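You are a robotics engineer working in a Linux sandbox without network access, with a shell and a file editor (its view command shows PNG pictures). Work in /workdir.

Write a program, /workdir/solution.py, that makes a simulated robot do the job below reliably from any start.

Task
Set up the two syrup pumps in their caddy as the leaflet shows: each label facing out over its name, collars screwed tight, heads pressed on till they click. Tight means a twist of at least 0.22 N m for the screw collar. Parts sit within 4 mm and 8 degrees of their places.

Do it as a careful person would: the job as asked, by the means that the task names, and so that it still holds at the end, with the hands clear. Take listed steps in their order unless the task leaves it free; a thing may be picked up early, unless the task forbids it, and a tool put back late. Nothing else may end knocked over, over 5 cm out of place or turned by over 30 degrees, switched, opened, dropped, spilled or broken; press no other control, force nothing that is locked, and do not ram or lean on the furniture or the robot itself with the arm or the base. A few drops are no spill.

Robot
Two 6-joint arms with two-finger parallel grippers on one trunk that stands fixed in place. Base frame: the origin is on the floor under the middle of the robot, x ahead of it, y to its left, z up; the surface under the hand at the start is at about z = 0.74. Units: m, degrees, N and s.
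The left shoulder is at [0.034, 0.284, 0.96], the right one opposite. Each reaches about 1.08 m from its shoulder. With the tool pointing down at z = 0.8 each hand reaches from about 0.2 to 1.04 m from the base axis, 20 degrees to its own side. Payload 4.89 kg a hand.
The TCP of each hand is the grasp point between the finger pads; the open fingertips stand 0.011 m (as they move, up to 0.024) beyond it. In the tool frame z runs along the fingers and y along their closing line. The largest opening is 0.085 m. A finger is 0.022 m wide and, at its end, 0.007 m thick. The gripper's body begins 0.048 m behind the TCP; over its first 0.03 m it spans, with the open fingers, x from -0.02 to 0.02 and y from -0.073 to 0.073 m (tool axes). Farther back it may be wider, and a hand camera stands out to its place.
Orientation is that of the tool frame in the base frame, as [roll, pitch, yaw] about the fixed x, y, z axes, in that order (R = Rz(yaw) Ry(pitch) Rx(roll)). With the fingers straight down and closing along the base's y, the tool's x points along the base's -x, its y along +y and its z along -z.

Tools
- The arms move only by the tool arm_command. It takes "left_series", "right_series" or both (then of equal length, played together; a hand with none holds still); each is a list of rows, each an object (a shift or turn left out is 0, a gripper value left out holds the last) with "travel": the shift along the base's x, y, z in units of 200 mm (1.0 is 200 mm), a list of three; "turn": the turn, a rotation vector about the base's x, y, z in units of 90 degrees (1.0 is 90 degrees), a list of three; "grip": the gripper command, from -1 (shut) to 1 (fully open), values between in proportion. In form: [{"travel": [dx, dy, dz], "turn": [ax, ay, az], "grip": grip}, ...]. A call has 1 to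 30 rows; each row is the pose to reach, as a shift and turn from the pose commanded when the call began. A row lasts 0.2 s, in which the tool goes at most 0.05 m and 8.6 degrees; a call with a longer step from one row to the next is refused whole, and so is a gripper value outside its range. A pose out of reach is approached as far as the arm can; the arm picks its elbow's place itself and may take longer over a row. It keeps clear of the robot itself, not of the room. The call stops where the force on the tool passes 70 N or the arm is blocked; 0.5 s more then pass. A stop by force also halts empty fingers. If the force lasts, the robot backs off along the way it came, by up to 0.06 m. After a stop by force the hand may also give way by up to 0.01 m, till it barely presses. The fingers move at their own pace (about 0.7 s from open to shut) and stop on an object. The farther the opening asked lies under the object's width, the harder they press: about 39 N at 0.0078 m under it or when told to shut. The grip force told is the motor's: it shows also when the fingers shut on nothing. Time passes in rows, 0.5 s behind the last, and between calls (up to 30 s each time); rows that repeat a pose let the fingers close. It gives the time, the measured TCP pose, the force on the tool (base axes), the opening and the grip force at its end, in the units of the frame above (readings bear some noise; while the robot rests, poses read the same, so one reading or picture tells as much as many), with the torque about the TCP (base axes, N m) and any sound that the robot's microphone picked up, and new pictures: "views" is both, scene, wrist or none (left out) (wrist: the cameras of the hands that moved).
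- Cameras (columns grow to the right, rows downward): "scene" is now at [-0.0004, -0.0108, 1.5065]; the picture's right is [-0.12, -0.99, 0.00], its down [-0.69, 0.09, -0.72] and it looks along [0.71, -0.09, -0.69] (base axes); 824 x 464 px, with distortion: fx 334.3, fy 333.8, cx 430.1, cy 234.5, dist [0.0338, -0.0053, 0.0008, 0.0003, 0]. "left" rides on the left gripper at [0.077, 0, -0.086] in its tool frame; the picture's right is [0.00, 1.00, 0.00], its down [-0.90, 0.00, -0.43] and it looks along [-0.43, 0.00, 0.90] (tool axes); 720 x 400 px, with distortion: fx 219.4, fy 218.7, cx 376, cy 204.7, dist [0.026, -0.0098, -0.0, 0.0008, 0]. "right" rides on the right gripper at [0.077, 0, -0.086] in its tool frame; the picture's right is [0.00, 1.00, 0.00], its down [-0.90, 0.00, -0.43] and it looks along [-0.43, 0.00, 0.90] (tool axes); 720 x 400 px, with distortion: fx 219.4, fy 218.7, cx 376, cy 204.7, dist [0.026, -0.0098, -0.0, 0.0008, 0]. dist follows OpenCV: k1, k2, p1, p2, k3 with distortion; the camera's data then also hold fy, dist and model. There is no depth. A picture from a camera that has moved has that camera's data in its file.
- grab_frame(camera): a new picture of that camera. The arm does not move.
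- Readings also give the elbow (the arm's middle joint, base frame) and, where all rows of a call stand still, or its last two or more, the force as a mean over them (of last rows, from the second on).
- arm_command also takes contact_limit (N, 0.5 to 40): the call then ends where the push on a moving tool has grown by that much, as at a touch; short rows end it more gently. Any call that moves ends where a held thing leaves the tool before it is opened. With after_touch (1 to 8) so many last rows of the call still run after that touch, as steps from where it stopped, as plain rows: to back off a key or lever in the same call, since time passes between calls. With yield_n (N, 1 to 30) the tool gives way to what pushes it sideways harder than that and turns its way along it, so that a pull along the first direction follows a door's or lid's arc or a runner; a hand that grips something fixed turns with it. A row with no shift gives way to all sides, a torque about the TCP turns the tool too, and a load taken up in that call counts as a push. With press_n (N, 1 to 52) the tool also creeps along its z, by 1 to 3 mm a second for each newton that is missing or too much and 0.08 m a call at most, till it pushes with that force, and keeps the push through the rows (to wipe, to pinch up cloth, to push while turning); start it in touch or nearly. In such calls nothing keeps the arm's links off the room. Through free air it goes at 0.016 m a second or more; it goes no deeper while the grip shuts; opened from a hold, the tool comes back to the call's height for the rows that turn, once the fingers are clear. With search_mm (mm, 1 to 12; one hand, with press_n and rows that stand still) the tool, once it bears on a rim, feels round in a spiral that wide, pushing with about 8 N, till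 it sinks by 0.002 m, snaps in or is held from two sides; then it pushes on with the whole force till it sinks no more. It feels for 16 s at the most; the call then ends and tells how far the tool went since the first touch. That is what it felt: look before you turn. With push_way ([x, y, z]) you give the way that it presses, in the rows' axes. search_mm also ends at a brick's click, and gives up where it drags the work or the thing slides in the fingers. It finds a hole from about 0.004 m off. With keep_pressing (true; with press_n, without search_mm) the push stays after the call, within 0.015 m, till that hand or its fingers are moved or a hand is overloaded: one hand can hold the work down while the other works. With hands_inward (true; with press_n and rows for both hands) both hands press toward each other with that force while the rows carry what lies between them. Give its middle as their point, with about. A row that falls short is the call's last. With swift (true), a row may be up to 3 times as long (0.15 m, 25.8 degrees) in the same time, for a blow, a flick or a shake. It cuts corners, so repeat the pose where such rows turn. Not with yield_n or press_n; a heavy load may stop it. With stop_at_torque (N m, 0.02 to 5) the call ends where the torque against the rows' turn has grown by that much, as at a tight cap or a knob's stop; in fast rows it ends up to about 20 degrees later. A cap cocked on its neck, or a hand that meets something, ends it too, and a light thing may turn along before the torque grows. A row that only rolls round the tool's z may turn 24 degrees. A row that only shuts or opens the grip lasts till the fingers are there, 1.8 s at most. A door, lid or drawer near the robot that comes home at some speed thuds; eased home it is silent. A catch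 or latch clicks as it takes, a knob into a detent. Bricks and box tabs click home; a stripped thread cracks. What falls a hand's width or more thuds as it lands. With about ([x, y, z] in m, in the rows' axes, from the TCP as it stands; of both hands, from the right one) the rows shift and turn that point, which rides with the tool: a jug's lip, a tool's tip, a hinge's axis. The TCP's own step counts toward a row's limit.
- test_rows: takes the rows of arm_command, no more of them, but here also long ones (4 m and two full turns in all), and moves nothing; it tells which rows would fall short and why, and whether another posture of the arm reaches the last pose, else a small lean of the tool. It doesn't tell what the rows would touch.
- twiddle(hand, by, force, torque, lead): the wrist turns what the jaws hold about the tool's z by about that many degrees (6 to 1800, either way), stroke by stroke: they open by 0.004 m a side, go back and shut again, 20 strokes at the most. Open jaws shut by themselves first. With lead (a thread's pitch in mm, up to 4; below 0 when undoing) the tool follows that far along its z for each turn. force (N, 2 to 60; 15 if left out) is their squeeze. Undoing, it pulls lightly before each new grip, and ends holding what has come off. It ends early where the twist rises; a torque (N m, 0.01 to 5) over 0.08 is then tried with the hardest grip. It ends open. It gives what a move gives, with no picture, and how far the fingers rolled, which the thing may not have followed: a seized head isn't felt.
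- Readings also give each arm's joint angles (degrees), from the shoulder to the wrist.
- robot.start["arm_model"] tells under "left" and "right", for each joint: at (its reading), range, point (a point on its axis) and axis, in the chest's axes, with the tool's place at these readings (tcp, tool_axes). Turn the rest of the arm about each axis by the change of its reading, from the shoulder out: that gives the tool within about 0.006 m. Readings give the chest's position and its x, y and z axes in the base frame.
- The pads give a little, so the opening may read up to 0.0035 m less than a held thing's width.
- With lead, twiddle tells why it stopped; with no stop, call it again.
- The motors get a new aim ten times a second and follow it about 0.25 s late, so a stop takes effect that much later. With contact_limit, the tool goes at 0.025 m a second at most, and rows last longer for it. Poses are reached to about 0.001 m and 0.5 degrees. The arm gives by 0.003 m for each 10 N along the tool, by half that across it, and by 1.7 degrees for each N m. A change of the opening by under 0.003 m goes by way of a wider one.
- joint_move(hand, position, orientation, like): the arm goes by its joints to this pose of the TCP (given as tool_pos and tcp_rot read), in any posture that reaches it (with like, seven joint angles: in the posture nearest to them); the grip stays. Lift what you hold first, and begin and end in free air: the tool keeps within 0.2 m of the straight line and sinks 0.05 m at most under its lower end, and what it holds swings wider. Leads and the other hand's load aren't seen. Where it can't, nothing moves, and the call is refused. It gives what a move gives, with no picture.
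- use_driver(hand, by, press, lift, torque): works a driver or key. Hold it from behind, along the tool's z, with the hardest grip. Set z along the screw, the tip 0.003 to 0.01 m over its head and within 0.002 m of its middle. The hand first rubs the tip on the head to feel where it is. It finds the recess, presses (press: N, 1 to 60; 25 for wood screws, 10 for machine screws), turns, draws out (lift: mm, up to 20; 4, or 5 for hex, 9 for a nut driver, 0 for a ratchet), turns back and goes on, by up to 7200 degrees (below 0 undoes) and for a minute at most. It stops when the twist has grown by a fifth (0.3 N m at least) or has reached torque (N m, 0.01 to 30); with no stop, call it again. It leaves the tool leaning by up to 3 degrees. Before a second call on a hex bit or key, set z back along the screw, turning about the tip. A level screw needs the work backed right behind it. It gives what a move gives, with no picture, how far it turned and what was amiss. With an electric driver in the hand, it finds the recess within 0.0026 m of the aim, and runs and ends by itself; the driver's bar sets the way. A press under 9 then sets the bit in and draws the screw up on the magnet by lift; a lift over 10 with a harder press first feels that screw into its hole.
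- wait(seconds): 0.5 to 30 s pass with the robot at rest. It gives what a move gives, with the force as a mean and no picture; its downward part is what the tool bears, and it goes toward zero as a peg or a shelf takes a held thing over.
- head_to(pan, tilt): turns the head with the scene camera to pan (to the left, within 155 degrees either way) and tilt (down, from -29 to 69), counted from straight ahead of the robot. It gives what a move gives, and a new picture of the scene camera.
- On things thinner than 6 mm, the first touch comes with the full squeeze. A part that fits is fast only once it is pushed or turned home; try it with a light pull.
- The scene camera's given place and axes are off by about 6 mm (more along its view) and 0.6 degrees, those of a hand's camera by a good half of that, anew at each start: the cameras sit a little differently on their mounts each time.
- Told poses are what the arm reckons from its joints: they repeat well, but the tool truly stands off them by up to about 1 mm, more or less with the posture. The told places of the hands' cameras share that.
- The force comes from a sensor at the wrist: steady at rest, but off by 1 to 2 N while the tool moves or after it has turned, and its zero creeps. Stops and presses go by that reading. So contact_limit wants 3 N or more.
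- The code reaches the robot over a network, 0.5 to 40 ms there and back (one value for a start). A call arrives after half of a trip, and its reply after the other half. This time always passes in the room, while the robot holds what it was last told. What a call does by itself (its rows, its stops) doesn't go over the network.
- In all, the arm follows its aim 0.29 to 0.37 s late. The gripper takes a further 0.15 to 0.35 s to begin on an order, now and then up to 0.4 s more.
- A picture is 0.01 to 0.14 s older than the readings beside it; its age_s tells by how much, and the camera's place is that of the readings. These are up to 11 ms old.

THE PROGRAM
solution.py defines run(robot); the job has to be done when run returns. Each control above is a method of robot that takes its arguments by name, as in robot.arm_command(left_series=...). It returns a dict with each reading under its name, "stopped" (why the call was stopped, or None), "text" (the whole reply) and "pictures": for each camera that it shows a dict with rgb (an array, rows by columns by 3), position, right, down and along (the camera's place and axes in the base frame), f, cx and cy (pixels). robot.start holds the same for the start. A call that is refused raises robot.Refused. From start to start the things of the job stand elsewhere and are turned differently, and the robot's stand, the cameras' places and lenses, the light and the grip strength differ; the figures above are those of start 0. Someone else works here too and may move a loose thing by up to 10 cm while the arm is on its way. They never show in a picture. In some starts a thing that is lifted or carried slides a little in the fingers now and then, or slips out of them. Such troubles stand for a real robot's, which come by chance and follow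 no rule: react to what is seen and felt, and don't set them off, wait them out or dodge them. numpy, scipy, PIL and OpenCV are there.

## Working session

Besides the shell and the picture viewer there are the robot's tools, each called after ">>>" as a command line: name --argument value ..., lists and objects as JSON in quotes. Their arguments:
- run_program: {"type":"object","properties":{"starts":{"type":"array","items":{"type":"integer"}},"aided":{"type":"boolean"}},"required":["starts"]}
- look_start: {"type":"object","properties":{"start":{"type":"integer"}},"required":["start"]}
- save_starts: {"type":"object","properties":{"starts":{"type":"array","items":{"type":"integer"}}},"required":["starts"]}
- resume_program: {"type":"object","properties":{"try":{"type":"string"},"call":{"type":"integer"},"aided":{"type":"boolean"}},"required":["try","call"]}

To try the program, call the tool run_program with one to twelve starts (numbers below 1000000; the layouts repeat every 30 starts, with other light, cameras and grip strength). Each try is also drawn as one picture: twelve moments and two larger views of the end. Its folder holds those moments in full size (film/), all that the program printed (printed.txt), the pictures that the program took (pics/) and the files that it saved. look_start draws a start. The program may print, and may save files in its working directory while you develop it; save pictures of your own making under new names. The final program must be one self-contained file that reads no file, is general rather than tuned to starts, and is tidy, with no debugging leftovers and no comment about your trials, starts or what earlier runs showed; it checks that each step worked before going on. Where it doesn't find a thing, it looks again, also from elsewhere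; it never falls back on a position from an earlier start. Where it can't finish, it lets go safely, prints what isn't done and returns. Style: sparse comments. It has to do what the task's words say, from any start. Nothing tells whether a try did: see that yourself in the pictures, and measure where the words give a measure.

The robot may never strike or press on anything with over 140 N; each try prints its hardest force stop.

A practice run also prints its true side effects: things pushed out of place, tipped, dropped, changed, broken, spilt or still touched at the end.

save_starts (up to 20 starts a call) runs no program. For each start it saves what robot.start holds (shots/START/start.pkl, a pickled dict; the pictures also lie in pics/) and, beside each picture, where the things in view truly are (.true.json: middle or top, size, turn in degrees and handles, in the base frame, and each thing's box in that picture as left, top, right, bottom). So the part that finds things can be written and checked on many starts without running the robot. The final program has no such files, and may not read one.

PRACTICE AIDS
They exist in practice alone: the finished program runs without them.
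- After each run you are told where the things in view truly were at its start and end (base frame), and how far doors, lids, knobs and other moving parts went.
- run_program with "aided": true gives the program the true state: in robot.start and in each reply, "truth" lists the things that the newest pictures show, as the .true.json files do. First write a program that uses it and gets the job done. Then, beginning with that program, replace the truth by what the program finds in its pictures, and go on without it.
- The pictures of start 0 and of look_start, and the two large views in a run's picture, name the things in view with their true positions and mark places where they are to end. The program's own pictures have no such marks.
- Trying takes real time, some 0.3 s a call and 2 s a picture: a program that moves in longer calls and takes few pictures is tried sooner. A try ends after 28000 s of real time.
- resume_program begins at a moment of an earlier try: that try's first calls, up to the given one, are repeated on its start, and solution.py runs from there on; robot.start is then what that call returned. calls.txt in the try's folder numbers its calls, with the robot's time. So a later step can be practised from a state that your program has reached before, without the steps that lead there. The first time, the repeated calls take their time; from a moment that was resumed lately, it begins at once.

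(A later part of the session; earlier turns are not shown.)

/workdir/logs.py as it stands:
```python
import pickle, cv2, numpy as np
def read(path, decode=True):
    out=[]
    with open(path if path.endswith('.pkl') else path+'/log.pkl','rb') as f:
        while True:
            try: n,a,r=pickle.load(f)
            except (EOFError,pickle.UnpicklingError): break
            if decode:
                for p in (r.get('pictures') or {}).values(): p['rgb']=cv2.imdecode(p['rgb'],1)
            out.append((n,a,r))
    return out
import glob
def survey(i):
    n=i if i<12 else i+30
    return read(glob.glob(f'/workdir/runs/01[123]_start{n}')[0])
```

```bash
cd /workdir && cat src/g_table.py src/dev_log.py
```

```text
# ---------------------------------------------------------------- keeping track of the table

# Poses for an overview: x, y toward the hand's own side, yaw and outward lean.
SURVEY = ((0.56, 0.33, 0, 0), (0.56, 0.09, 0, 0), (0.66, 0.02, 75, 0), (0.82, 0.05, 0, 8),
          (0.88, 0.10, 150, 24), (0.90, 0.36, 90, 18), (0.80, 0.34, 0, 4))


def leaning(hand, place, yaw, lean):
    outward = unit((place - MOUNT * mirror(hand)) * [1, 1, 0])
    return shift(place) @ spin(np.cross(outward, Z) * lean) @ pointing(yaw)


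class Table:
    """Where the things are, and the arms that look at them. One arm works at a time; the other is parked."""

    def __init__(self, robot):
        self.arms = {hand: Arm(robot, hand) for hand in HANDS}
        self.arm = self.arms["left"]
        self.things, self.lost, self.clutter, self.carving = [], [], [], Clutter()
        self.edge, self.pockets = AREA[0, 0], POCKETS

    def one(self, kind):
        return next(thing for thing in self.things if thing.kind == kind)

    def others(self, *things):
        return [thing for thing in self.things if thing not in things]

    def loose(self, *kinds):
        return [thing for thing in self.things if thing.kind in (kinds or FITTINGS) and not thing.support]

    def load(self, thing):
        """All that has been fitted onto a thing."""
        return [each for part in self.things if part.support is thing for each in (part, *self.load(part))]

    def room(self, hand, *without):
        idle = [Thing("hand", arm.parking, gripper(85)[-3:]) for arm in self.arms.values() if arm.hand != hand]
        return Room(self.others(*without) + self.clutter + idle)

    def rooms(self, *without):
        return {hand: self.room(hand, *without) for hand in HANDS}

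    def travel(self, hand, pose, opening=None):
        if self.arm.hand != hand:
            self.park()
        arm = self.arm = self.arms[hand]
        path = route(hand, arm.aim, pose, laden(max(arm.opening, opening or 0), arm.part, arm.hold), self.room(hand))
        if not path:
            raise NoWay(f"the {hand} hand has no clear way")
        arm.play(path, [opening])

    def park(self):
        self.travel(self.arm.hand, self.arm.parking)

    def survey(self):
        views = []
        for hand in sorted(HANDS, key=lambda hand: hand != self.arm.hand)[:1 if self.arm.part else 2]:
            for x, y, yaw, lean in SURVEY:
                with contextlib.suppress(NoWay):
                    self.travel(hand, leaning(hand, np.array([x, y * SIDE[hand], 1.01]), -SIDE[hand] * yaw, lean))
                    views.append(self.arm.look())
        return views

    def look_from(self, point, heading, distance=0.13):
        """A picture of the point from that side of it, in a list that is empty where no camera gets there."""
        eye = np.r_[(point + spin(Z * heading)[:3, 0] * distance)[:2], 1.08]
        options = []
        for arm in [self.arm] if self.arm.part else self.arms.values():
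            poses = np.array([leaning(arm.hand, eye, yaw, lean) @ shift(-CAMERA[:3, 3])
                              for yaw in range(0, 360, 20) for lean in (0, 15, 30)])
            sight = unit((inv(poses @ CAMERA) @ np.r_[point, 1])[:, :3])
            costs = (strain(arm.hand, poses, 0, arm.opening, self.room(arm.hand)) + 0.7 * (arm is not self.arm)
                     + 3 * ramp(np.abs(sight[:, 0]), 0.2, 0.8) ** 2 + 3 * ramp(np.abs(sight[:, 1] + 0.2), 0.1, 0.45) ** 2)
            options += [(cost, arm.hand, pose) for cost, pose in zip(costs, poses) if cost < 3]
        for _, hand, pose in sorted(options, key=lambda option: option[0])[:5]:
            with contextlib.suppress(NoWay):
                self.travel(hand, pose)
                return [self.arm.look()]
        return []

    def look_round(self, point):
        return [view for heading in (180, 90, 0, 270) for view in self.look_from(point, heading, 0.09)]

    def explore(self):
        """Finds everything from the start."""
        views = {hand: [arm.view()] for hand, arm in self.arms.items()}
        self.park()
        self.arm = self.arms["right"]
        for view in self.survey():
            views[min(HANDS, key=lambda hand: distance_from(hand, view.tool[:3, 3]))].append(view)
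        for hand, arm in self.arms.items():
            arm.mount = find_mount(views[hand])
            for view in views[hand]:
                view.mount = arm.mount
        views = views["right"] + views["left"]
        for kind in RESTS:
            count = COUNTS.get(kind, 1)
            found = [thing for score, thing in search(kind, RESTS[kind][:1], views, self.things, 4 * count) if score > 0.5]
            self.things += found[:count]
            self.lost += [Thing(kind, None) for _ in range(count - len(found))]
        self.edge = table_edge(views, self.things)
        self.carve(views)
        for thing in self.things:
            self.read(thing, views)

    def carve(self, views):
        for view in views:
            self.carving.add(view, self.things)
        self.clutter = self.carving.boxes(self.things, self.edge)

    def read(self, thing, views):
        """Finds the label of a bottle or the names on the caddy."""
        views, others = list(views), self.others(thing)
        if thing.kind == "caddy" and not self.load(thing):
            for aside in (0, 50, -50):
                if abs(plate_vote(thing, views, others)) < 0.15:
                    views += self.look_from(thing.centre, yaw_of(thing.pose) - 90 + aside)
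            self.pockets = dict(zip(POCKETS, list(POCKETS.values())[::-1 if plate_vote(thing, views, others) < -0.05 else 1]))
        if thing.kind in POCKETS:
            votes = label_votes(thing, views, others)
            for side in np.argsort(-votes):
                if votes.max() < 0.15 and np.sort(votes)[-2] > -0.3:
                    views += self.look_from(thing.centre, yaw_of(thing.pose) - 90 + 90 * side)
                    votes = label_votes(thing, views, others)
            thing.pose = thing.pose @ spin(Z * 90 * votes.argmax())

    def look(self):
        """A picture from where the hand is, which has to show the things nearby in their places."""
        view, missing = self.arm.look(), []
        for thing in self.things:
            if thing.support or thing.kind == "leaflet" or thing.doubts > 1 or norm(view.eye - thing.centre) > 0.33:
                continue
            others = self.others(thing)
            points = carry(thing.pose, np.concatenate([solid.skin for solid in thing.outlined]))
            if view.sees(points + unit(view.eye - points) * MM, thing, others).mean() > 0.3:
                _, quality, seen = fit(thing, [view], others, lying_freedom(thing, 2), 6)
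                missing += [thing] * bool(seen > 10 and quality < 0.3 * USUAL[thing.kind])
        if missing:
            raise Astray(f"the {missing[0].kind} is not where it was", *missing)
        return view

    def refit(self, things, views, ways, reach=10):
        """Corrects the poses of things that move as one."""
        first = things[0]
        group, quality, seen = fit(as_one(things), views, self.others(*things), ways, reach)
        if quality < 0.45 * min(USUAL[thing.kind] for thing in things):
            raise Astray(f"the {first.kind} does not show where it should be", *things)
        change = group.pose @ inv(first.pose)
        for thing in {*things, *self.load(first)}:
            thing.pose = change @ thing.pose

    def lose(self, thing):
        while thing.support:
            thing = thing.support
        if thing not in self.lost:
            self.lost.append(thing)

    def find_lost(self):
        """Looks for what has gone astray: round its last place first, then all over the table."""
        while self.lost:
            thing = self.lost[0]
            views = [] if thing.pose is None else self.look_round(np.r_[thing.centre[:2], TABLE])
            found = views and self.spot(thing, views, 0.16)
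            if not found:
                views += self.survey()
                found = self.spot(thing, views, np.inf)
            if not found:
                raise Trouble(f"the {thing.kind} is nowhere to be seen")
            if thing.pose is not None:
                thing.doubts += norm(found.centre - thing.centre) < 0.004
                thing.home &= norm(found.centre - thing.centre) < 0.02
                for part in self.load(thing):
                    part.pose = found.pose @ inv(thing.pose) @ part.pose
            thing.pose = found.pose
            self.things = self.others(thing) + [self.lost.pop(0)]
            self.carve(views)
            self.read(thing, views)

    def spot(self, thing, views, radius):
        known = self.others(*self.lost, *self.load(thing))
        for score, found in search(thing.kind, RESTS[thing.kind], views, known):
            if score > 0.5 and (thing.pose is None or norm((found.centre - thing.centre)[:2]) < radius):
                return found
        return None


# ---- development only
import pickle, sys, time, traceback
_KIND={'syrup caddy':'caddy','drip catcher':'catcher','lime syrup bottle':'lime','mango syrup bottle':'mango','pump barrel':'barrel','pump plunger':'plunger','screw collar':'collar','pump head':'head','drying stand':'stand','syrup pump leaflet':'leaflet'}
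_MID={'caddy':(0,0,22.5),'catcher':(0,0,8.5),'lime':(0,0,66),'mango':(0,0,66),'barrel':(0,0,67),'plunger':(0,0,46),'collar':(0,0,16.5),'head':(0,-23,12),'stand':(0,0,63),'leaflet':(0,0,132.5)}
np.set_printoptions(precision=1, suppress=True, linewidth=200)


class Logged:
    def __init__(self, robot, save=True):
        self.robot, self.start, self.Refused, self.n, self.truth, self.clock = robot, robot.start, robot.Refused, 0, [], 0
        self.out = open("log.pkl", "wb") if save else None
        self.text = open("trace.txt", "w") if save else sys.stdout
        self.note("start", {}, robot.start)

    def say(self, *a):
        print(self.n, *a, file=self.text, flush=True)

    def note(self, name, args, reply):
        self.truth = reply.get("truth") or self.truth
        self.clock = reply.get("clock", self.clock)
        if self.out:
            reply = dict(reply)
            reply["pictures"] = {k: dict(p, rgb=cv2.imencode(".png", p["rgb"])[1]) for k, p in (reply.get("pictures") or {}).items()}
            pickle.dump((name, args, reply), self.out); self.out.flush()

    def __getattr__(self, name):
        def call(**args):
            r = getattr(self.robot, name)(**args)
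            self.n += 1
            self.note(name, args, r)
            h = "left" if "left_series" in args or args.get("hand") == "left" else "right"
            if name != "grab_frame":
                who = [f.name for f in traceback.extract_stack(limit=5)[:-1] if f.name not in ("play", "traced")][-2:]
                self.say("  .", "/".join(who), h[0], r["clock"], np.array(r[h + "_tool_pos"]) * 1000, "F", np.array(r[h + "_force"]), "T", r[h + "_wrist_torque"], "g", round(r[h + "_finger_gap"] * 1000, 1), r[h + "_finger_force"], r.get("heard") or "", (r["stopped"] or "")[28:60])
            return r
        return call


def _trace(log):
    G = globals()
    fit0 = G["fit"]

    def fit(thing, views, *a):
        out, q, seen = fit0(thing, views, *a)
        who = sys._getframe(1).f_code.co_name
        if who != "search" and (who != "look" or q < 0.45 * USUAL[thing.kind]):
            c = carry(out.pose, np.array(_MID[thing.kind]) * MM)
            T = [t for t in log.truth if _KIND.get(t["name"]) == thing.kind]
            t = T and min(T, key=lambda t: norm(c - t["centre"]))
            log.say("  fit", who, thing.kind, f"q {q:.2f} seen {seen:.0f} moved", (out.centre - thing.centre) * 1000, turn_between(thing.pose, out.pose),
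                    *(("err", (c - t["centre"]) * 1000, f"yaw {wrap(yaw_of(out.pose) - t['yaw']):.0f} tilt {tilt_of(out.pose):.1f}/{t['tilt']}") if t else ()))
        return out, q, seen
    G["fit"] = fit
    search0 = G["search"]

    def search(kind, *a):
        r = search0(kind, *a)
        log.say("  search", kind, [(round(s, 2), (t.centre * 1000).round().tolist(), round(tilt_of(t.pose))) for s, t in [(float(s), t) for s, t in r[:3]]])
        return r
    G["search"] = search

    def wrap_method(name):
        f = getattr(Job, name)

        def traced(self, *a, **k):
            show = lambda x: f"{x.kind}@{(x.centre * 1000).round()}" if isinstance(x, Thing) else f"{x.hand} {x.cost:.1f} tilt {180 - tilt_of(x.grasp.pose):.0f}" if isinstance(x, Move) else x if isinstance(x, str) else ""
            log.say(name.upper(), *map(show, a), f"t={log.clock}")
            if name == "advance" and log.out:
                for arm in self.arms.values(): arm.robot = None
                twin = copy.copy(self); twin.carving = None
                pickle.dump(_plain(twin), open(f"state{log.n}.pkl", "wb"))
                for arm in self.arms.values(): arm.robot = log
            try:
                return f(self, *a, **k)
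            except Trouble as e:
                if name == "advance": log.say("TROUBLE", e)
                raise
        setattr(Job, name, traced)
    for name in ("advance", "grasp", "insert", "put_down", "screw", "inspect"):
        if hasattr(Job, name): wrap_method(name)


def _plain(job):
    T = job.things + [t for t in job.lost if t not in job.things] + [a.part for a in job.arms.values() if a.part]
    ix = lambda t: T.index(t) if t in T else None
    return dict(things=[(t.kind, t.pose, ix(t.support), t.home, t in job.things, t in job.lost) for t in T], edge=job.edge, hand=job.arm.hand,
                clutter=[(b.pose, b.solids[0].half * 2000) for b in job.clutter],
                arms={h: (a.aim, a.mount, ix(a.part), a.hold, a.width) for h, a in job.arms.items()})


def _restore(job, S):
    T = [Thing(t[0], t[1]) for t in S["things"]]
    for t, s in zip(T, S["things"]): t.support, t.home = None if s[2] is None else T[s[2]], s[3]
    job.things, job.lost = ([t for t, s in zip(T, S["things"]) if s[k]] for k in (4, 5))
    job.edge, job.arm = S["edge"], job.arms[S["hand"]]
    job.clutter = [Thing("clutter", p, [Solid("glass", s[0], s[1], 0, s[2])]) for p, s in S["clutter"]]
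    for h, a in job.arms.items():
        a.aim, a.mount, k, a.hold, a.width = S["arms"][h]; a.part = None if k is None else T[k]


_run, RESUME = run, None


def run(robot, save=True):
    log = Logged(robot, save)
    _trace(log)
    if RESUME: Job.explore = lambda self: _restore(self, pickle.loads(RESUME))
    t0 = time.process_time()
    _run(log)
    log.say(f"END t={log.clock} cpu={time.process_time() - t0:.0f}")
```

```bash
cd /workdir && cat src/h_job.py; cat dev.py ed.py build.sh tt.sh
```

```text
# ---------------------------------------------------------------- the job

STEPS = ([("catcher", "caddy")] + [(bottle, "caddy") for bottle in POCKETS]
         + list(itertools.product(("barrel", "plunger", "collar", "head"), POCKETS)))
TAPS = [spin(Z * angle)[:3, 0] * size for size, angles in ((1, (0, 180, 60, 240, 120, 300)),
                                                             (1.75, (30, 210, 90, 270, 150, 330))) for angle in angles]
PITCH, THREAD, TIGHT = 0.003, 0.009, 0.36
SNAP = 0.0065


class Job(Table):

    def fitted(self, kind, support):
        return next((part for part in self.things
                     if part.kind == kind and part.support and part.support.kind == support), None)

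    def open_steps(self):
        return [step for step in STEPS if not (self.fitted(*step) and self.fitted(*step).home)]

    def guides(self, support):
        """The things that show where the next part goes."""
        support = self.one(support)
        return [support] if support.kind == "caddy" else self.load(support) or [support]

    def seat(self, kind, support):
        """The pose of a part once it is home."""
        caddy = self.one("caddy")
        if support == "caddy":
            return caddy.pose @ self.pockets.get(kind, TRAY)
        turn = wrap(yaw_of(self.one(support).pose) - yaw_of(caddy.pose)) / 2
        seat = caddy.pose @ self.pockets[support] @ at(z=FITTINGS[kind].height) @ spin(Z * turn)
        seat[:2, 3] = self.guides(support)[-1].pose[:2, 3]
        return seat

    def seats(self, kind, support):
        return alike(kind, self.seat(kind, support))

    def plan(self, part, support, rooms):
        picks = picks_of(part, GRASPS[part.kind], rooms)
        return plan_move(part, picks, self.seats(part.kind, support), rise_of(part), rooms)

    def in_the_way(self, thing, poses, margin):
        """Loose parts that the thing would meet in these poses."""
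        return [part for part in self.loose()
                if part is not thing and Room([part]).clearance(thing.solids, np.array(poses)).min() < margin]

    def grasp(self, part, move):
        opening, lift = move.grasp.width + SLACK, lift_of(part)
        near = raised(part.pose @ move.grasp.pose, lift)
        views = []
        for reach in (2, 0.94, 0.88, 0.82):
            with contextlib.suppress(NoWay):
                self.travel(move.hand, drawn_in(move.hand, near, max(0.93, near[2, 3] + 0.04), reach), opening)
                views.append(self.look())
                self.refit([part], views, lying_freedom(part))
                break
        self.travel(move.hand, raised(part.pose @ move.grasp.pose, lift), opening)
        self.refit([part], [self.look()], lying_freedom(part, 2))
        arm, tool = self.arm, part.pose @ move.grasp.pose
        arm.move(raised(tool, lift - 0.005))
        touched = arm.feel(tool, 0.004) and apart(arm.pose, tool) > 0.003
        if touched or not arm.take(part, move.grasp):
            arm.grip(opening)
            arm.move(raised(tool, lift))
            raise Astray(f"the fingers missed the {part.kind}", part)
        self.things.remove(part)

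    def pick(self, part, move):
        self.grasp(part, move)
        self.arm.move(raised(self.arm.aim, lift_of(part)), 0.012)
        self.check_hold(self.arm.look())

    def check_hold(self, view):
        """Finds how the part sits in the fingers, where it may have slid."""
        arm = self.arm
        held, view = arm.held, copy.copy(view)
        view.held = []
        x, y, z = arm.pose[:3, :3].T
        firm, firm_quality, _ = fit(held, [view], self.things, freedom((X, 1), (Y, 1), (Z, 1, "turn")), 5)
        slid, slid_quality, _ = fit(held, [view], self.things,
                                    freedom((x, 4), (y, 1), (z, 4), (y, 5, "turn"), (held.pose[:3, 2], 3, "turn")), 14)
        arm.hold = inv(arm.pose) @ (slid if slid_quality > 1.15 * firm_quality + 0.02 else firm).pose

    def release(self, lift):
        part = self.arm.let_go()
        self.things.append(part)
        self.arm.move(raised(self.arm.aim, lift), 0.015)
        return part

    def carry_over(self, goals, rise):
        """Brings the held part over the easiest of these poses and gives its number."""
        arm = self.arm
        tools = np.array(goals) @ inv(arm.hold)
        costs = strain(arm.hand, tools, rise, arm.width + SLACK, self.room(arm.hand))
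        costs += [0.0005 * norm(turn_between(arm.aim, tool)) for tool in tools]
        for k in np.argsort(costs)[:min(8, np.isfinite(costs).sum())]:
            with contextlib.suppress(NoWay):
                self.travel(arm.hand, raised(tools[k], rise))
                return k
        raise NoWay(f"the {arm.part.kind} can't be brought there as it is held")

    def put_down(self, places=None):
        arm = self.arm
        if places is None:
            places = [pose for place in free_places(arm.held, self.room(arm.hand), self.edge)[:100]
                      for pose in alike(arm.part.kind, place)]
        place = places[self.carry_over(places, 0.04)]
        self.check_hold(self.look())
        tool = place @ inv(arm.hold)
        arm.move(raised(tool, 0.012))
        arm.feel(raised(tool, -0.001), 0.002)
        part = self.release(0.04)
        part.pose = place
        self.refit([part], [self.look()], lying_freedom(part))

    def set_aside(self, part, support=None, keep_free=()):
        """Puts a part down in the open; with a support, so that it can be fitted from there. False where it can't."""
        if self.uncover(part):
            return True
        rooms, moves = self.rooms(part), []
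        picks = picks_of(part, GRASPS[part.kind] + SPARE_GRASPS.get(part.kind, []), rooms)
        places = picks and free_places(part, Room(self.others(part) + self.clutter + list(keep_free)), self.edge)
        for place in places[:40]:
            move = plan_move(part, picks[:60], alike(part.kind, place), 0.04, rooms)
            onward = move and (self.plan(part.moved(place), support, rooms) if support else move)
            if onward:
                moves.append((move.cost + onward.cost + 0.03 * len(moves), move))
            if len(moves) > 5:
                break
        if moves:
            move = min(moves, key=lambda each: each[0])[1]
            self.pick(part, move)
            self.put_down([move.goal])
        return bool(moves)

    def uncover(self, thing):
        """Takes off a part that lies on the thing, if there is one."""
        over = [part for part in self.in_the_way(thing, [raised(thing.pose, h) for h in (0.008, 0.02)], -0.002)
                if part.kind == "barrel" and part.centre[2] > thing.pose[2, 3]]
        return any(self.set_aside(part) for part in over if thing.kind != "barrel" or part.centre[2] > thing.centre[2])

    def draw_caddy_near(self):
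        """Slides the caddy within easy reach; False while there is more to do."""
        caddy = self.one("caddy")
        if caddy.home:
            return True
        goal = caddy_place(caddy, self.others(caddy, *self.loose(), *self.load(caddy)) + self.clutter, self.loose())
        if goal is None:
            caddy.home = True
            return True
        for part in self.in_the_way(caddy, [caddy.pose, blend(caddy.pose, goal, 0.5), goal], 0.006):
            if self.set_aside(part, keep_free=[caddy.moved(goal)]):
                return False
        load = self.load(caddy)
        rooms = self.rooms(caddy)
        move = plan_move(caddy, picks_of(caddy, GRASPS["caddy"], rooms), [goal], lift_of(caddy), rooms)
        if move:
            self.grasp(caddy, move)
            self.things.append(caddy)
            self.arm.part = None
            self.arm.move(goal @ inv(caddy.pose) @ self.arm.aim, 0.005, 2)
            for thing in load + [caddy]:
                thing.pose = goal @ inv(caddy.pose) @ thing.pose
            self.arm.let_go()
            self.arm.move(raised(self.arm.aim, lift_of(caddy)))
            caddy.home = True
            self.refit([caddy], [self.arm.look()], lying_freedom(caddy, 4), 14)
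        caddy.home = True
        return True

    def fetch(self, kind, support):
        """Picks up a part so that it can be fitted, or else makes that easier."""
        parts = self.loose(kind)
        seat = self.seat(kind, support)
        for part in self.in_the_way(parts[0], [seat, raised(seat, 0.02)], 0.002):
            if self.set_aside(part):
                return
        plans = [(move, part) for part in parts if (move := self.plan(part, support, self.rooms(part)))]
        if plans:
            move, part = min(plans, key=lambda plan: plan[0].cost)
            if not self.uncover(part):
                self.pick(part, move)
        elif not any(self.set_aside(part, support) for part in parts):
            crowd = sorted(((norm(other.centre - part.centre), other) for part in parts for other in self.loose()
                            if other not in parts), key=lambda each: each[0])
            if not any(self.set_aside(other) for distance, other in crowd if distance < 0.15):
                raise Trouble(f"no hand can bring the {kind} to its place")

    def lower(self, rest, depth, play):
        """Lowers the held part to its rest, tapping round where it meets a rim. False where it does not get there."""
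        arm = self.arm
        tool = rest @ inv(arm.hold)
        arm.move(raised(tool, depth + 0.003))
        level, centre, taps = np.inf, np.zeros(3), [np.zeros(3)]
        while taps:
            offset = centre + taps.pop(0) * play
            if level < np.inf:
                arm.play([raised(arm.aim, 0.003), shift(offset) @ raised(tool, level + 0.003)])
            arm.feel(shift(offset) @ raised(tool, -0.002), 0.002)
            height = arm.pose[2, 3] - tool[2, 3]
            if height < 0.0025:
                return True
            if height < level - 0.0025:
                level, centre, taps = height, offset, list(TAPS)
        return False

    def insert(self, kind, support):
        arm = self.arm
        rise = rise_of(arm.part)
        number = self.carry_over(self.seats(kind, support), rise)
        for _ in range(2):
            view = self.look()
            self.check_hold(view)
            view.held = [arm.held]
            guides = self.guides(support)
            self.refit(guides, [view], lying_freedom(guides[0]) if support == "caddy" else freedom((X, 2), (Y, 2)))
            rest = raised(self.seats(kind, support)[number], {"collar": THREAD, "head": SNAP}.get(kind, 0))
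            arm.sounds = ""
            if self.lower(rest, FITTINGS[kind].depth * MM, 0.002 if support == "caddy" else 0.0012):
                break
            arm.move(raised(self.seats(kind, support)[number] @ inv(arm.hold), rise), 0.01)
        else:
            raise NoWay(f"the {kind} does not go in")
        if kind == "head":
            self.press()
        part = self.arm.let_go()
        part.pose, part.support, part.home = self.seat(kind, support), self.one(support), True
        self.things.append(part)
        if kind == "collar":
            self.screw(part)
        arm.move(raised(arm.aim, 0.035), 0.015)
        self.refit([part], [arm.look()], freedom((X, 1.5), (Y, 1.5), (Z, 3, "turn")))

    def press(self):
        arm = self.arm
        for _ in range(8):
            if "snap" in arm.sounds or "click" in arm.sounds:
                return
            arm.move(raised(arm.aim, -0.0015))
        raise Trouble("the head does not click")

    def stroke_range(self, collar):
        """How far the hand can turn back and on about the collar, in degrees."""
        arm = self.arm
        limits = []
        for angles in (np.arange(10, 121, 10), -np.arange(10, 121, 10)):
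            poses = np.array([spin_about(collar.centre, Z * angle) @ raised(arm.aim, -THREAD) for angle in angles])
            costs = strain(arm.hand, poses, THREAD, arm.width + SLACK, self.room(arm.hand, collar))
            limits.append(10 * np.argmin(np.r_[costs < 2, False]))
        return np.array(limits) * [1, -1] * min(1, 120 / max(sum(limits), 1))

    def screw(self, collar):
        arm = self.arm
        axis = (arm.aim @ arm.hold)[:3, 3]
        base, (back, on) = arm.aim, self.stroke_range(collar)
        wide, light = arm.width + 0.008, arm.width - 0.0025
        angle = turned = 0.0

        def pose_at(angle, turned):
            return raised(spin_about(axis, Z * angle) @ base, -min(turned / 360 * PITCH, THREAD))

        def regrip(squeeze):
            way = [pose_at(a, turned) for a in np.linspace(angle, back, 2 + int(abs(back - angle) / 20))]
            arm.play(way + way[-1:] * 3, [wide] * (len(way) + 1) + [squeeze], swift=True)

        stopped = False
        while not stopped and turned < 1800:
            regrip(light)
            steps = np.linspace(0, back - on, 2 + int((back - on) / 8))[1:]
            stopped = arm.play([pose_at(back - step, turned + step) for step in steps], stop_at_torque=0.15)
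            angle = turn_between(base, arm.aim)[2]
            turned += back - angle
        regrip(0)
        slack = arm.twist(axis)
        for step in np.arange(1.5, 30, 1.5):
            arm.play([pose_at(back - step, turned)] * 3)
            if arm.twist(axis) - slack > TIGHT:
                break
        arm.grip(wide)

    def advance(self, kind, support):
        """Does the next bit of work on a step."""
        self.find_lost()
        if not self.arm.part and self.draw_caddy_near():
            self.fetch(kind, support)
        if self.arm.part:
            try:
                if self.arm.part.kind != kind:
                    raise NoWay("another part comes first")
                self.insert(kind, support)
            except NoWay:
                self.put_down()

    def work(self):
        self.explore()
        tries = collections.Counter()
        while steps := self.open_steps():
            tries[steps[0]] += 1
            if tries[steps[0]] > 8:
                break
            try:
                self.advance(*steps[0])
            except Trouble as trouble:
                print(trouble)
                for thing in getattr(trouble, "things", ()):
                    self.lose(thing)
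        self.park()


def run(robot):
    job = Job(robot)
    job.work()
    for kind, support in job.open_steps():
        print(f"not done: {kind} on {support}")
"""Offline helpers: loads the source modules into one namespace."""
import glob, time, sys
for f in sorted(glob.glob('/workdir/src/[a-z]_*.py')): exec(compile(open(f).read(), f, 'exec'))
from logs import read, survey as survey_log
from mont import mont
from tr import truth as start_truth
np.set_printoptions(precision=2, suppress=True, linewidth=200)
KIND={'syrup caddy':'caddy','drip catcher':'catcher','lime syrup bottle':'lime','mango syrup bottle':'mango','pump barrel':'barrel','pump plunger':'plunger','screw collar':'collar','pump head':'head','drying stand':'stand','syrup pump leaflet':'leaflet'}
def tool_reading(r,h):
    T=shift(r[h+'_tool_pos']); T[:3,:3]=Rotation.from_euler('xyz',r[h+'_tcp_rot'],degrees=True).as_matrix(); return T
def tool_camera(p):
    T=shift(p['position']); T[:3,:3]=Rotation.from_matrix(np.array([p['right'],p['down'],p['along']]).T).as_matrix(); return T@inv(CAMERA)
def views_of(L,source='camera',cal=True):
    out={}
    for h in HANDS:
        V=[View(r['pictures'][h], tool_camera(r['pictures'][h]) if source=='camera' else tool_reading(r,h), CAMERA, .085) for n,a,r in L if h in r['pictures']]
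        if cal:
            M=find_mount(V)
            for v in V: v.mount=M
        out[h]=V
    return out
MID={'caddy':(0,0,22.5),'catcher':(0,0,8.5),'lime':(0,0,66),'mango':(0,0,66),'barrel':(0,0,67),'plunger':(0,0,46),'collar':(0,0,16.5),'head':(0,-23,12),'stand':(0,0,63),'leaflet':(0,0,132.5)}
def true_things(T):
    out=[]
    for t in T:
        k=KIND.get(t['name'])
        if not k or any(o.kind==k and norm(o.true_centre-t['centre'])<.004 for o in out): continue
        P=shift(t['centre'])@spin(Z*t['yaw'])@shift(-np.array(MID[k])*MM)
        if k not in('barrel','plunger') and abs(P[2,3]-TABLE)<.0012: P[2,3]=TABLE
        o=Thing(k,P); o.true_centre=np.array(t['centre']); o.tilt=t['tilt']; out.append(o)
    return out
def survey_truth(i,L): return true_things([t for l in L for t in l[2].get('truth',[])]+start_truth(i))
def overlay(view,thing,others=(),zoom=4,pad=12,size=None):
    f=visible_edges(thing,view,list(others))
    if not f: return None
    u=view.project(f[0]); a=np.maximum(u.min(0).astype(int)-pad,0); b=u.max(0).astype(int)+pad
    if size: zoom=size/max(b-a)
    im=cv2.resize(view.rgb[a[1]:b[1],a[0]:b[0],::-1],None,fx=zoom,fy=zoom,interpolation=cv2.INTER_CUBIC)
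    for p,c in zip(u,f[3]):
        q=np.round((p-a+.5)*zoom-.5).astype(int); cv2.circle(im,tuple(map(int,q)),1,(255,0,255) if c[0]=='~' else (0,0,255),-1)
    return im
def file_view(path,mount,opening=.085):
    import json
    p=json.load(open(path[:-4]+'.json')); p['rgb']=cv2.imread(path)[:,:,::-1].copy()
    return View(p,tool_camera(p),mount,opening)
import pickle, os
def cached(i):
    L=survey_log(i); f=f'/tmp/mount{i}.pkl'
    V=views_of(L,'tool',cal=not os.path.exists(f))
    if not os.path.exists(f): pickle.dump({h:V[h][0].mount for h in HANDS},open(f,'wb'))
    M=pickle.load(open(f,'rb'))
    for h in HANDS:
        for v in V[h]: v.mount=M[h]
    return V, survey_truth(i,L)
def world(i):
    e,K,B=pickle.load(open(f'/tmp/world{i}.pkl','rb'))
    return e,[Thing(k,p) for k,p in K],[Thing('clutter',p,[Solid('glass',s[0],s[1],0,s[2])]) for p,s in B]
COL=dict(caddy=(150,150,150),catcher=(30,30,30),lime=(0,200,0),mango=(0,140,255),barrel=(255,0,255),plunger=(255,0,0),collar=(0,200,220),head=(0,0,0),stand=(120,120,60),leaflet=(200,200,200),clutter=(0,0,220),hand=(0,120,0))
def plan_pic(things,label='',s=500):
    im=np.full((int(.72*s),int(1.04*s),3),255,np.uint8)
    for t in things:
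        for so in t.solids:
            c=carry(t.pose,so.corners); u=np.c_[(.5-c[:,1])*s,(1.17-c[:,0])*s]
            cv2.polylines(im,[cv2.convexHull((u*8).astype(np.int32))],True,COL[t.kind],1,cv2.LINE_AA,3)
    cv2.putText(im,label,(3,16),0,.6,(0,0,0)); im[-1]=0; im[:,-1]=0; return im
@functools.lru_cache(8)
def rawlog(run): return read('/workdir/runs/'+run,False)
def view_at(run,n,hand=None,mount=None,held=None):
    r=rawlog(run)[n][2]; hand=hand or next(h for h in HANDS if h in r['pictures']); p=r['pictures'][hand]
    if mount is None: mount=pickle.load(open(sorted(glob.glob(f'/workdir/runs/{run}/state*.pkl'))[0],'rb'))['arms'][hand][1]
    return View(dict(p,rgb=cv2.imdecode(p['rgb'],1)),tool_reading(r,hand),mount,min(r[hand+'_finger_gap'],.085),held)
def fits(run): return pickle.load(open(f'/workdir/runs/{run}/fits.pkl','rb'))
def unpack(f):
    n,hand,tool,mount,op,held=f['views'][-1]
    return as_one([Thing(*t) for t in f['things']]),view_at(f['run'],n,hand,mount,Thing(*held[0]) if held else None),[Thing(*o) for o in f['others']]
def crop(view,thing,others=(),size=380,half=None,draw=True):
    f=visible_edges(thing,view,list(others)); u=view.project(f[0]) if f else view.project(thing.centre[None])
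    c=(u.min(0)+u.max(0))/2; half=half or np.ptp(u,axis=0).max()/2+12; z=size/2/half
    im=cv2.warpAffine(view.rgb[...,::-1].copy(),np.array([[z,0,size/2-z*c[0]],[0,z,size/2-z*c[1]]]),(size,size),flags=cv2.INTER_CUBIC)
    if f and draw:
        for p,col in zip(u,f[3]): cv2.circle(im,tuple(np.round((p-c)*z+size/2).astype(int).tolist()),1,(255,0,255) if col[0]=='~' else (0,0,255),-1)
    return im
def sub(p,*pairs):
    p='/workdir/src/'+[f for f in __import__('os').listdir('/workdir/src') if f.startswith(p+'_')][0] if len(p)==1 else p
    s=open(p).read()
    for a,b in zip(pairs[::2],pairs[1::2]):
        if isinstance(a,tuple):
            i=s.index(a[0]); j=s.index(a[1],i+1) if a[1] else len(s); s=s[:i]+b+s[j:]
        else:
            assert s.count(a)==1,(s.count(a),a); s=s.replace(a,b)
    open(p,'w').write(s)
# usage: build.sh [dev]
cd /workdir; cat src/[a-z]_*.py > solution.py; [ "$1" = dev ] && cat src/dev_log.py >> solution.py; wc -l solution.py
# usage: tt.sh run from to [grep -v pattern]
awk -v a=$2 -v b=$3 '$1>=a && $1<=b' /workdir/runs/$1/trace.txt | grep -v "${4:-zzzz}" | sed 's/  */ /g; s/check_hold/hold/; s/fit refit/re/; s/moved //; s/fit //; s/\[ /[/g; s/ \]/]/g; s/: the force on the tool change.*/ TOUCH/' | cut -c1-170
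```

View /workdir/start0/pics/000_scene.png

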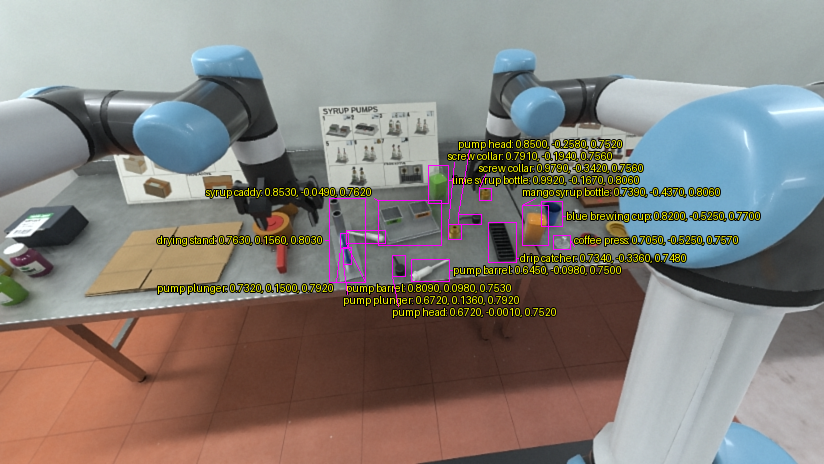

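```bash
cd /workdir && ls runs | tail -30; ls runs/014_start7 | head -30; ls runs/014_start7/film; cat replay.py slides.py sim.py; ls /tmp/*.pkl | wc -l
```

```text
011_start4
011_start5
011_start6
011_start7
011_start8
011_start9
012_start42
012_start43
012_start44
012_start45
012_start46
012_start47
012_start48
012_start49
012_start50
013_start51
013_start52
013_start53
013_start54
013_start55
013_start56
013_start57
013_start58
013_start59
014_start11
014_start13
014_start22
014_start24
014_start25
014_start7
calls.txt
film
film.png
fits.pkl
log.pkl
pics
printed.txt
solution.py
state147.pkl
state163.pkl
state182.pkl
state201.pkl
state220.pkl
state239.pkl
state280.pkl
state30.pkl
state331.pkl
state39.pkl
state398.pkl
state436.pkl
state468.pkl
state479.pkl
state64.pkl
trace.txt
00_0s.png
01_41s.png
02_97s.png
03_127s.png
04_178s.png
05_246s.png
06_348s.png
07_483s.png
08_670s.png
09_788s.png
10_925s.png
11_1036s.png
"""Replays a run with its own solution.py and records the calls of fit."""
import sys, pickle, io, contextlib, numpy as np
from logs import read
class Done(BaseException): pass
def record(run):
    L=read('/workdir/runs/'+run); G={}; exec(compile(open(f'/workdir/runs/{run}/solution.py').read(),'sol','exec'),G)
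    class R:
        start=L[0][2]; n=0
        class Refused(Exception): pass
        def __getattr__(s,name):
            def call(**a):
                s.n+=1
                if s.n>=len(L) or set(a)!=set(L[s.n][1]): raise Done
                return L[s.n][2]
            return call
    r=R(); out=[]; f0=G['fit']; v0=G['Arm'].view
    def view(a): v=v0(a); v.n,v.hand=r.n,a.hand; return v
    G['Arm'].view=view
    def fit(t,views,others,*a):
        res=f0(t,views,others,*a); fr=sys._getframe(1); who=fr.f_code.co_name
        if who not in('search','look'):
            group=fr.f_locals.get('things',[t])
            out.append(dict(run=run,n=r.n,who=who,up=fr.f_back.f_code.co_name,things=[(g.kind,g.pose) for g in group],views=[(v.n,v.hand,v.tool,v.mount,v.opening,[(h.kind,h.pose) for h in v.held]) for v in views],others=[(o.kind,o.pose) for o in others],pose=res[0].pose,q=res[1],seen=res[2],truth=L[r.n][2].get('truth')))
        return res
    G['fit']=fit
    with contextlib.redirect_stdout(io.StringIO()):
        try: G['_run'](r)
        except Done: pass
    print(run,r.n,len(L),len(out)); pickle.dump(out,open(f'/workdir/runs/{run}/fits.pkl','wb'))
if __name__=='__main__':
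    for a in sys.argv[1:]: record(a)
from dev import *
for run in sys.argv[1:]:
    L=rawlog(run); F=fits(run); out=run+': '; ref=None; last=None
    for f in F:
        k=f['things'][0][0]; c=carry(f['pose'],np.array(MID[k])*MM); T=[t for t in f['truth'] if KIND.get(t['name'])==k]
        if not T: continue
        t=min(T,key=lambda t:norm(c-t['centre'])); h=f['views'][-1][1]
        if f['up']=='grasp':
            m=next((m for m in range(f['n'],len(L)) if any(r.get('grip')==-1 for r in L[m][1].get(h+'_series',[]))),None)
            if m: ref=carry(inv(tool_reading(L[m][2],h)),t['centre'])
        if f['who']=='check_hold' and f['n']!=last:
            last=f['n']; d=(carry(inv(f['views'][-1][2]),t['centre'])-ref)*1000
            if f['up']=='pick': out+=f"\n  {f['n']} {k}" if 0 else f" | {k[:3]}{f['n']}"
            if norm(d)>1.9 or (1<t['tilt']<45): out+=f" {f['up'][:3]}({d[0]:.0f},{d[1]:.0f},{d[2]:.0f},t{t['tilt']})"
    print(out)
"""Decision logic on a kinematic stand-in."""
from dev import *
class Fake:
    def __init__(s):
        s.p={h:shift([.42,.57*SIDE[h],1.1])@DOWN for h in HANDS}; s.g={h:.085 for h in HANDS}; s.t=0; s.start=s.rep(); s.bad=0
    def rep(s):
        r=dict(stopped=None,heard='snap')
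        for h in HANDS: r.update({h+'_tool_pos':s.p[h][:3,3],h+'_tcp_rot':Rotation.from_matrix(s.p[h][:3,:3]).as_euler('xyz',degrees=True),h+'_finger_gap':s.g[h],h+'_force':[0,0,0],h+'_wrist_torque':[0,0,s.t]})
        return r
    def arm_command(s,**k):
        for h in HANDS:
            p0=s.p[h]
            for r in k.get(h+'_series',[]):
                q=spin(np.array(r['turn'])*90)@p0; q[:3,3]=p0[:3,3]+np.array(r['travel'])*.2; m=3 if k.get('swift') else 1
                assert apart(q,s.p[h])<=.05*m and norm(turn_between(q,s.p[h]))<=8.6*m,(apart(q,s.p[h]),norm(turn_between(q,s.p[h])))
                if np.isnan(solve_arm(h,q)[0]).any():
                    f=sys._getframe(2); f=f.f_back if f.f_code.co_name in('move','feel') else f; s.out.append('UNREACH:'+f.f_code.co_name) if not s.out or 'UNR' not in s.out[-1] else 0
                s.p[h]=q; s.t+=.2
                if 'grip' in r: s.g[h]=(r['grip']+1)*.0425 if r['grip']>-1 else s.w
        s.t+=.5; return s.rep()
Arm.look=lambda s: type('V',(),{})()
class Sim(Job):
    def explore(s): s.edge,s.things,s.clutter=s.world
    def look(s): return s.arm.look()
    def refit(s,*a): pass
    def check_hold(s,v): pass
    def verify(s,*a): pass
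    def inspect(s,*a): return True
    def grasp(s,part,move):
        R=s.arm.robot; R.w=move.grasp.width; R.out.append(f'{part.kind[:3]}:{move.hand[0]}{move.cost:.1f}'+(f'/{180-tilt_of(move.grasp.pose):.0f}' if tilt_of(move.grasp.pose)<179 else '')); super().grasp(part,move)
    def put_down(s,*a): s.arm.robot.out.append('DOWN' if a else 'DOWN?'); super().put_down(*a)
def go(i,seed=None):
    R=Fake(); R.out=[]; J=Sim(R); J.world=W=world(i); t0=time.time()
    if seed is not None:
        rng=np.random.default_rng(seed*100+i)
        for t in W[1]:
            if t.kind in FITTINGS and t.kind!='plunger' and rng.random()<.5:
                for _ in range(20):
                    P=shift(spin(Z*rng.uniform(0,360))[:3,0]*rng.uniform(.03,.1))@spin_about(t.centre,Z*rng.uniform(-30,30))@t.pose; c=t.moved(P).centre
                    if Room([o for o in W[1] if o is not t]+W[2]).clearance(t.solids,P[None])[0]>.01 and c[0]>W[0]+.04 and min(distance_from(h,c) for h in HANDS)<1.0: t.pose=P; break
    c0=next(t for t in W[1] if t.kind=='caddy').pose
    Job.work.__globals__['print']=lambda *a: R.out.append('['+str(a[0])+']')
    try: J.work()
    except Trouble as e: R.out.append('CRASH '+str(e))
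    c1=J.one('caddy').pose
    return J,R,f'{i:2d} '+('FAIL ' if J.open_steps() else '')+(f'DRAG{apart(c0,c1)*1000:.0f}/{turn_between(c0,c1)[2]:.0f} ' if c0 is not c1 else '')+' '.join(k for k,_ in itertools.groupby(R.out))+f' {R.t:.0f}s cpu{time.time()-t0:.0f}'
if __name__=='__main__':
    for i in map(int,sys.argv[1:]): print(go(i)[2],flush=True)
92
```

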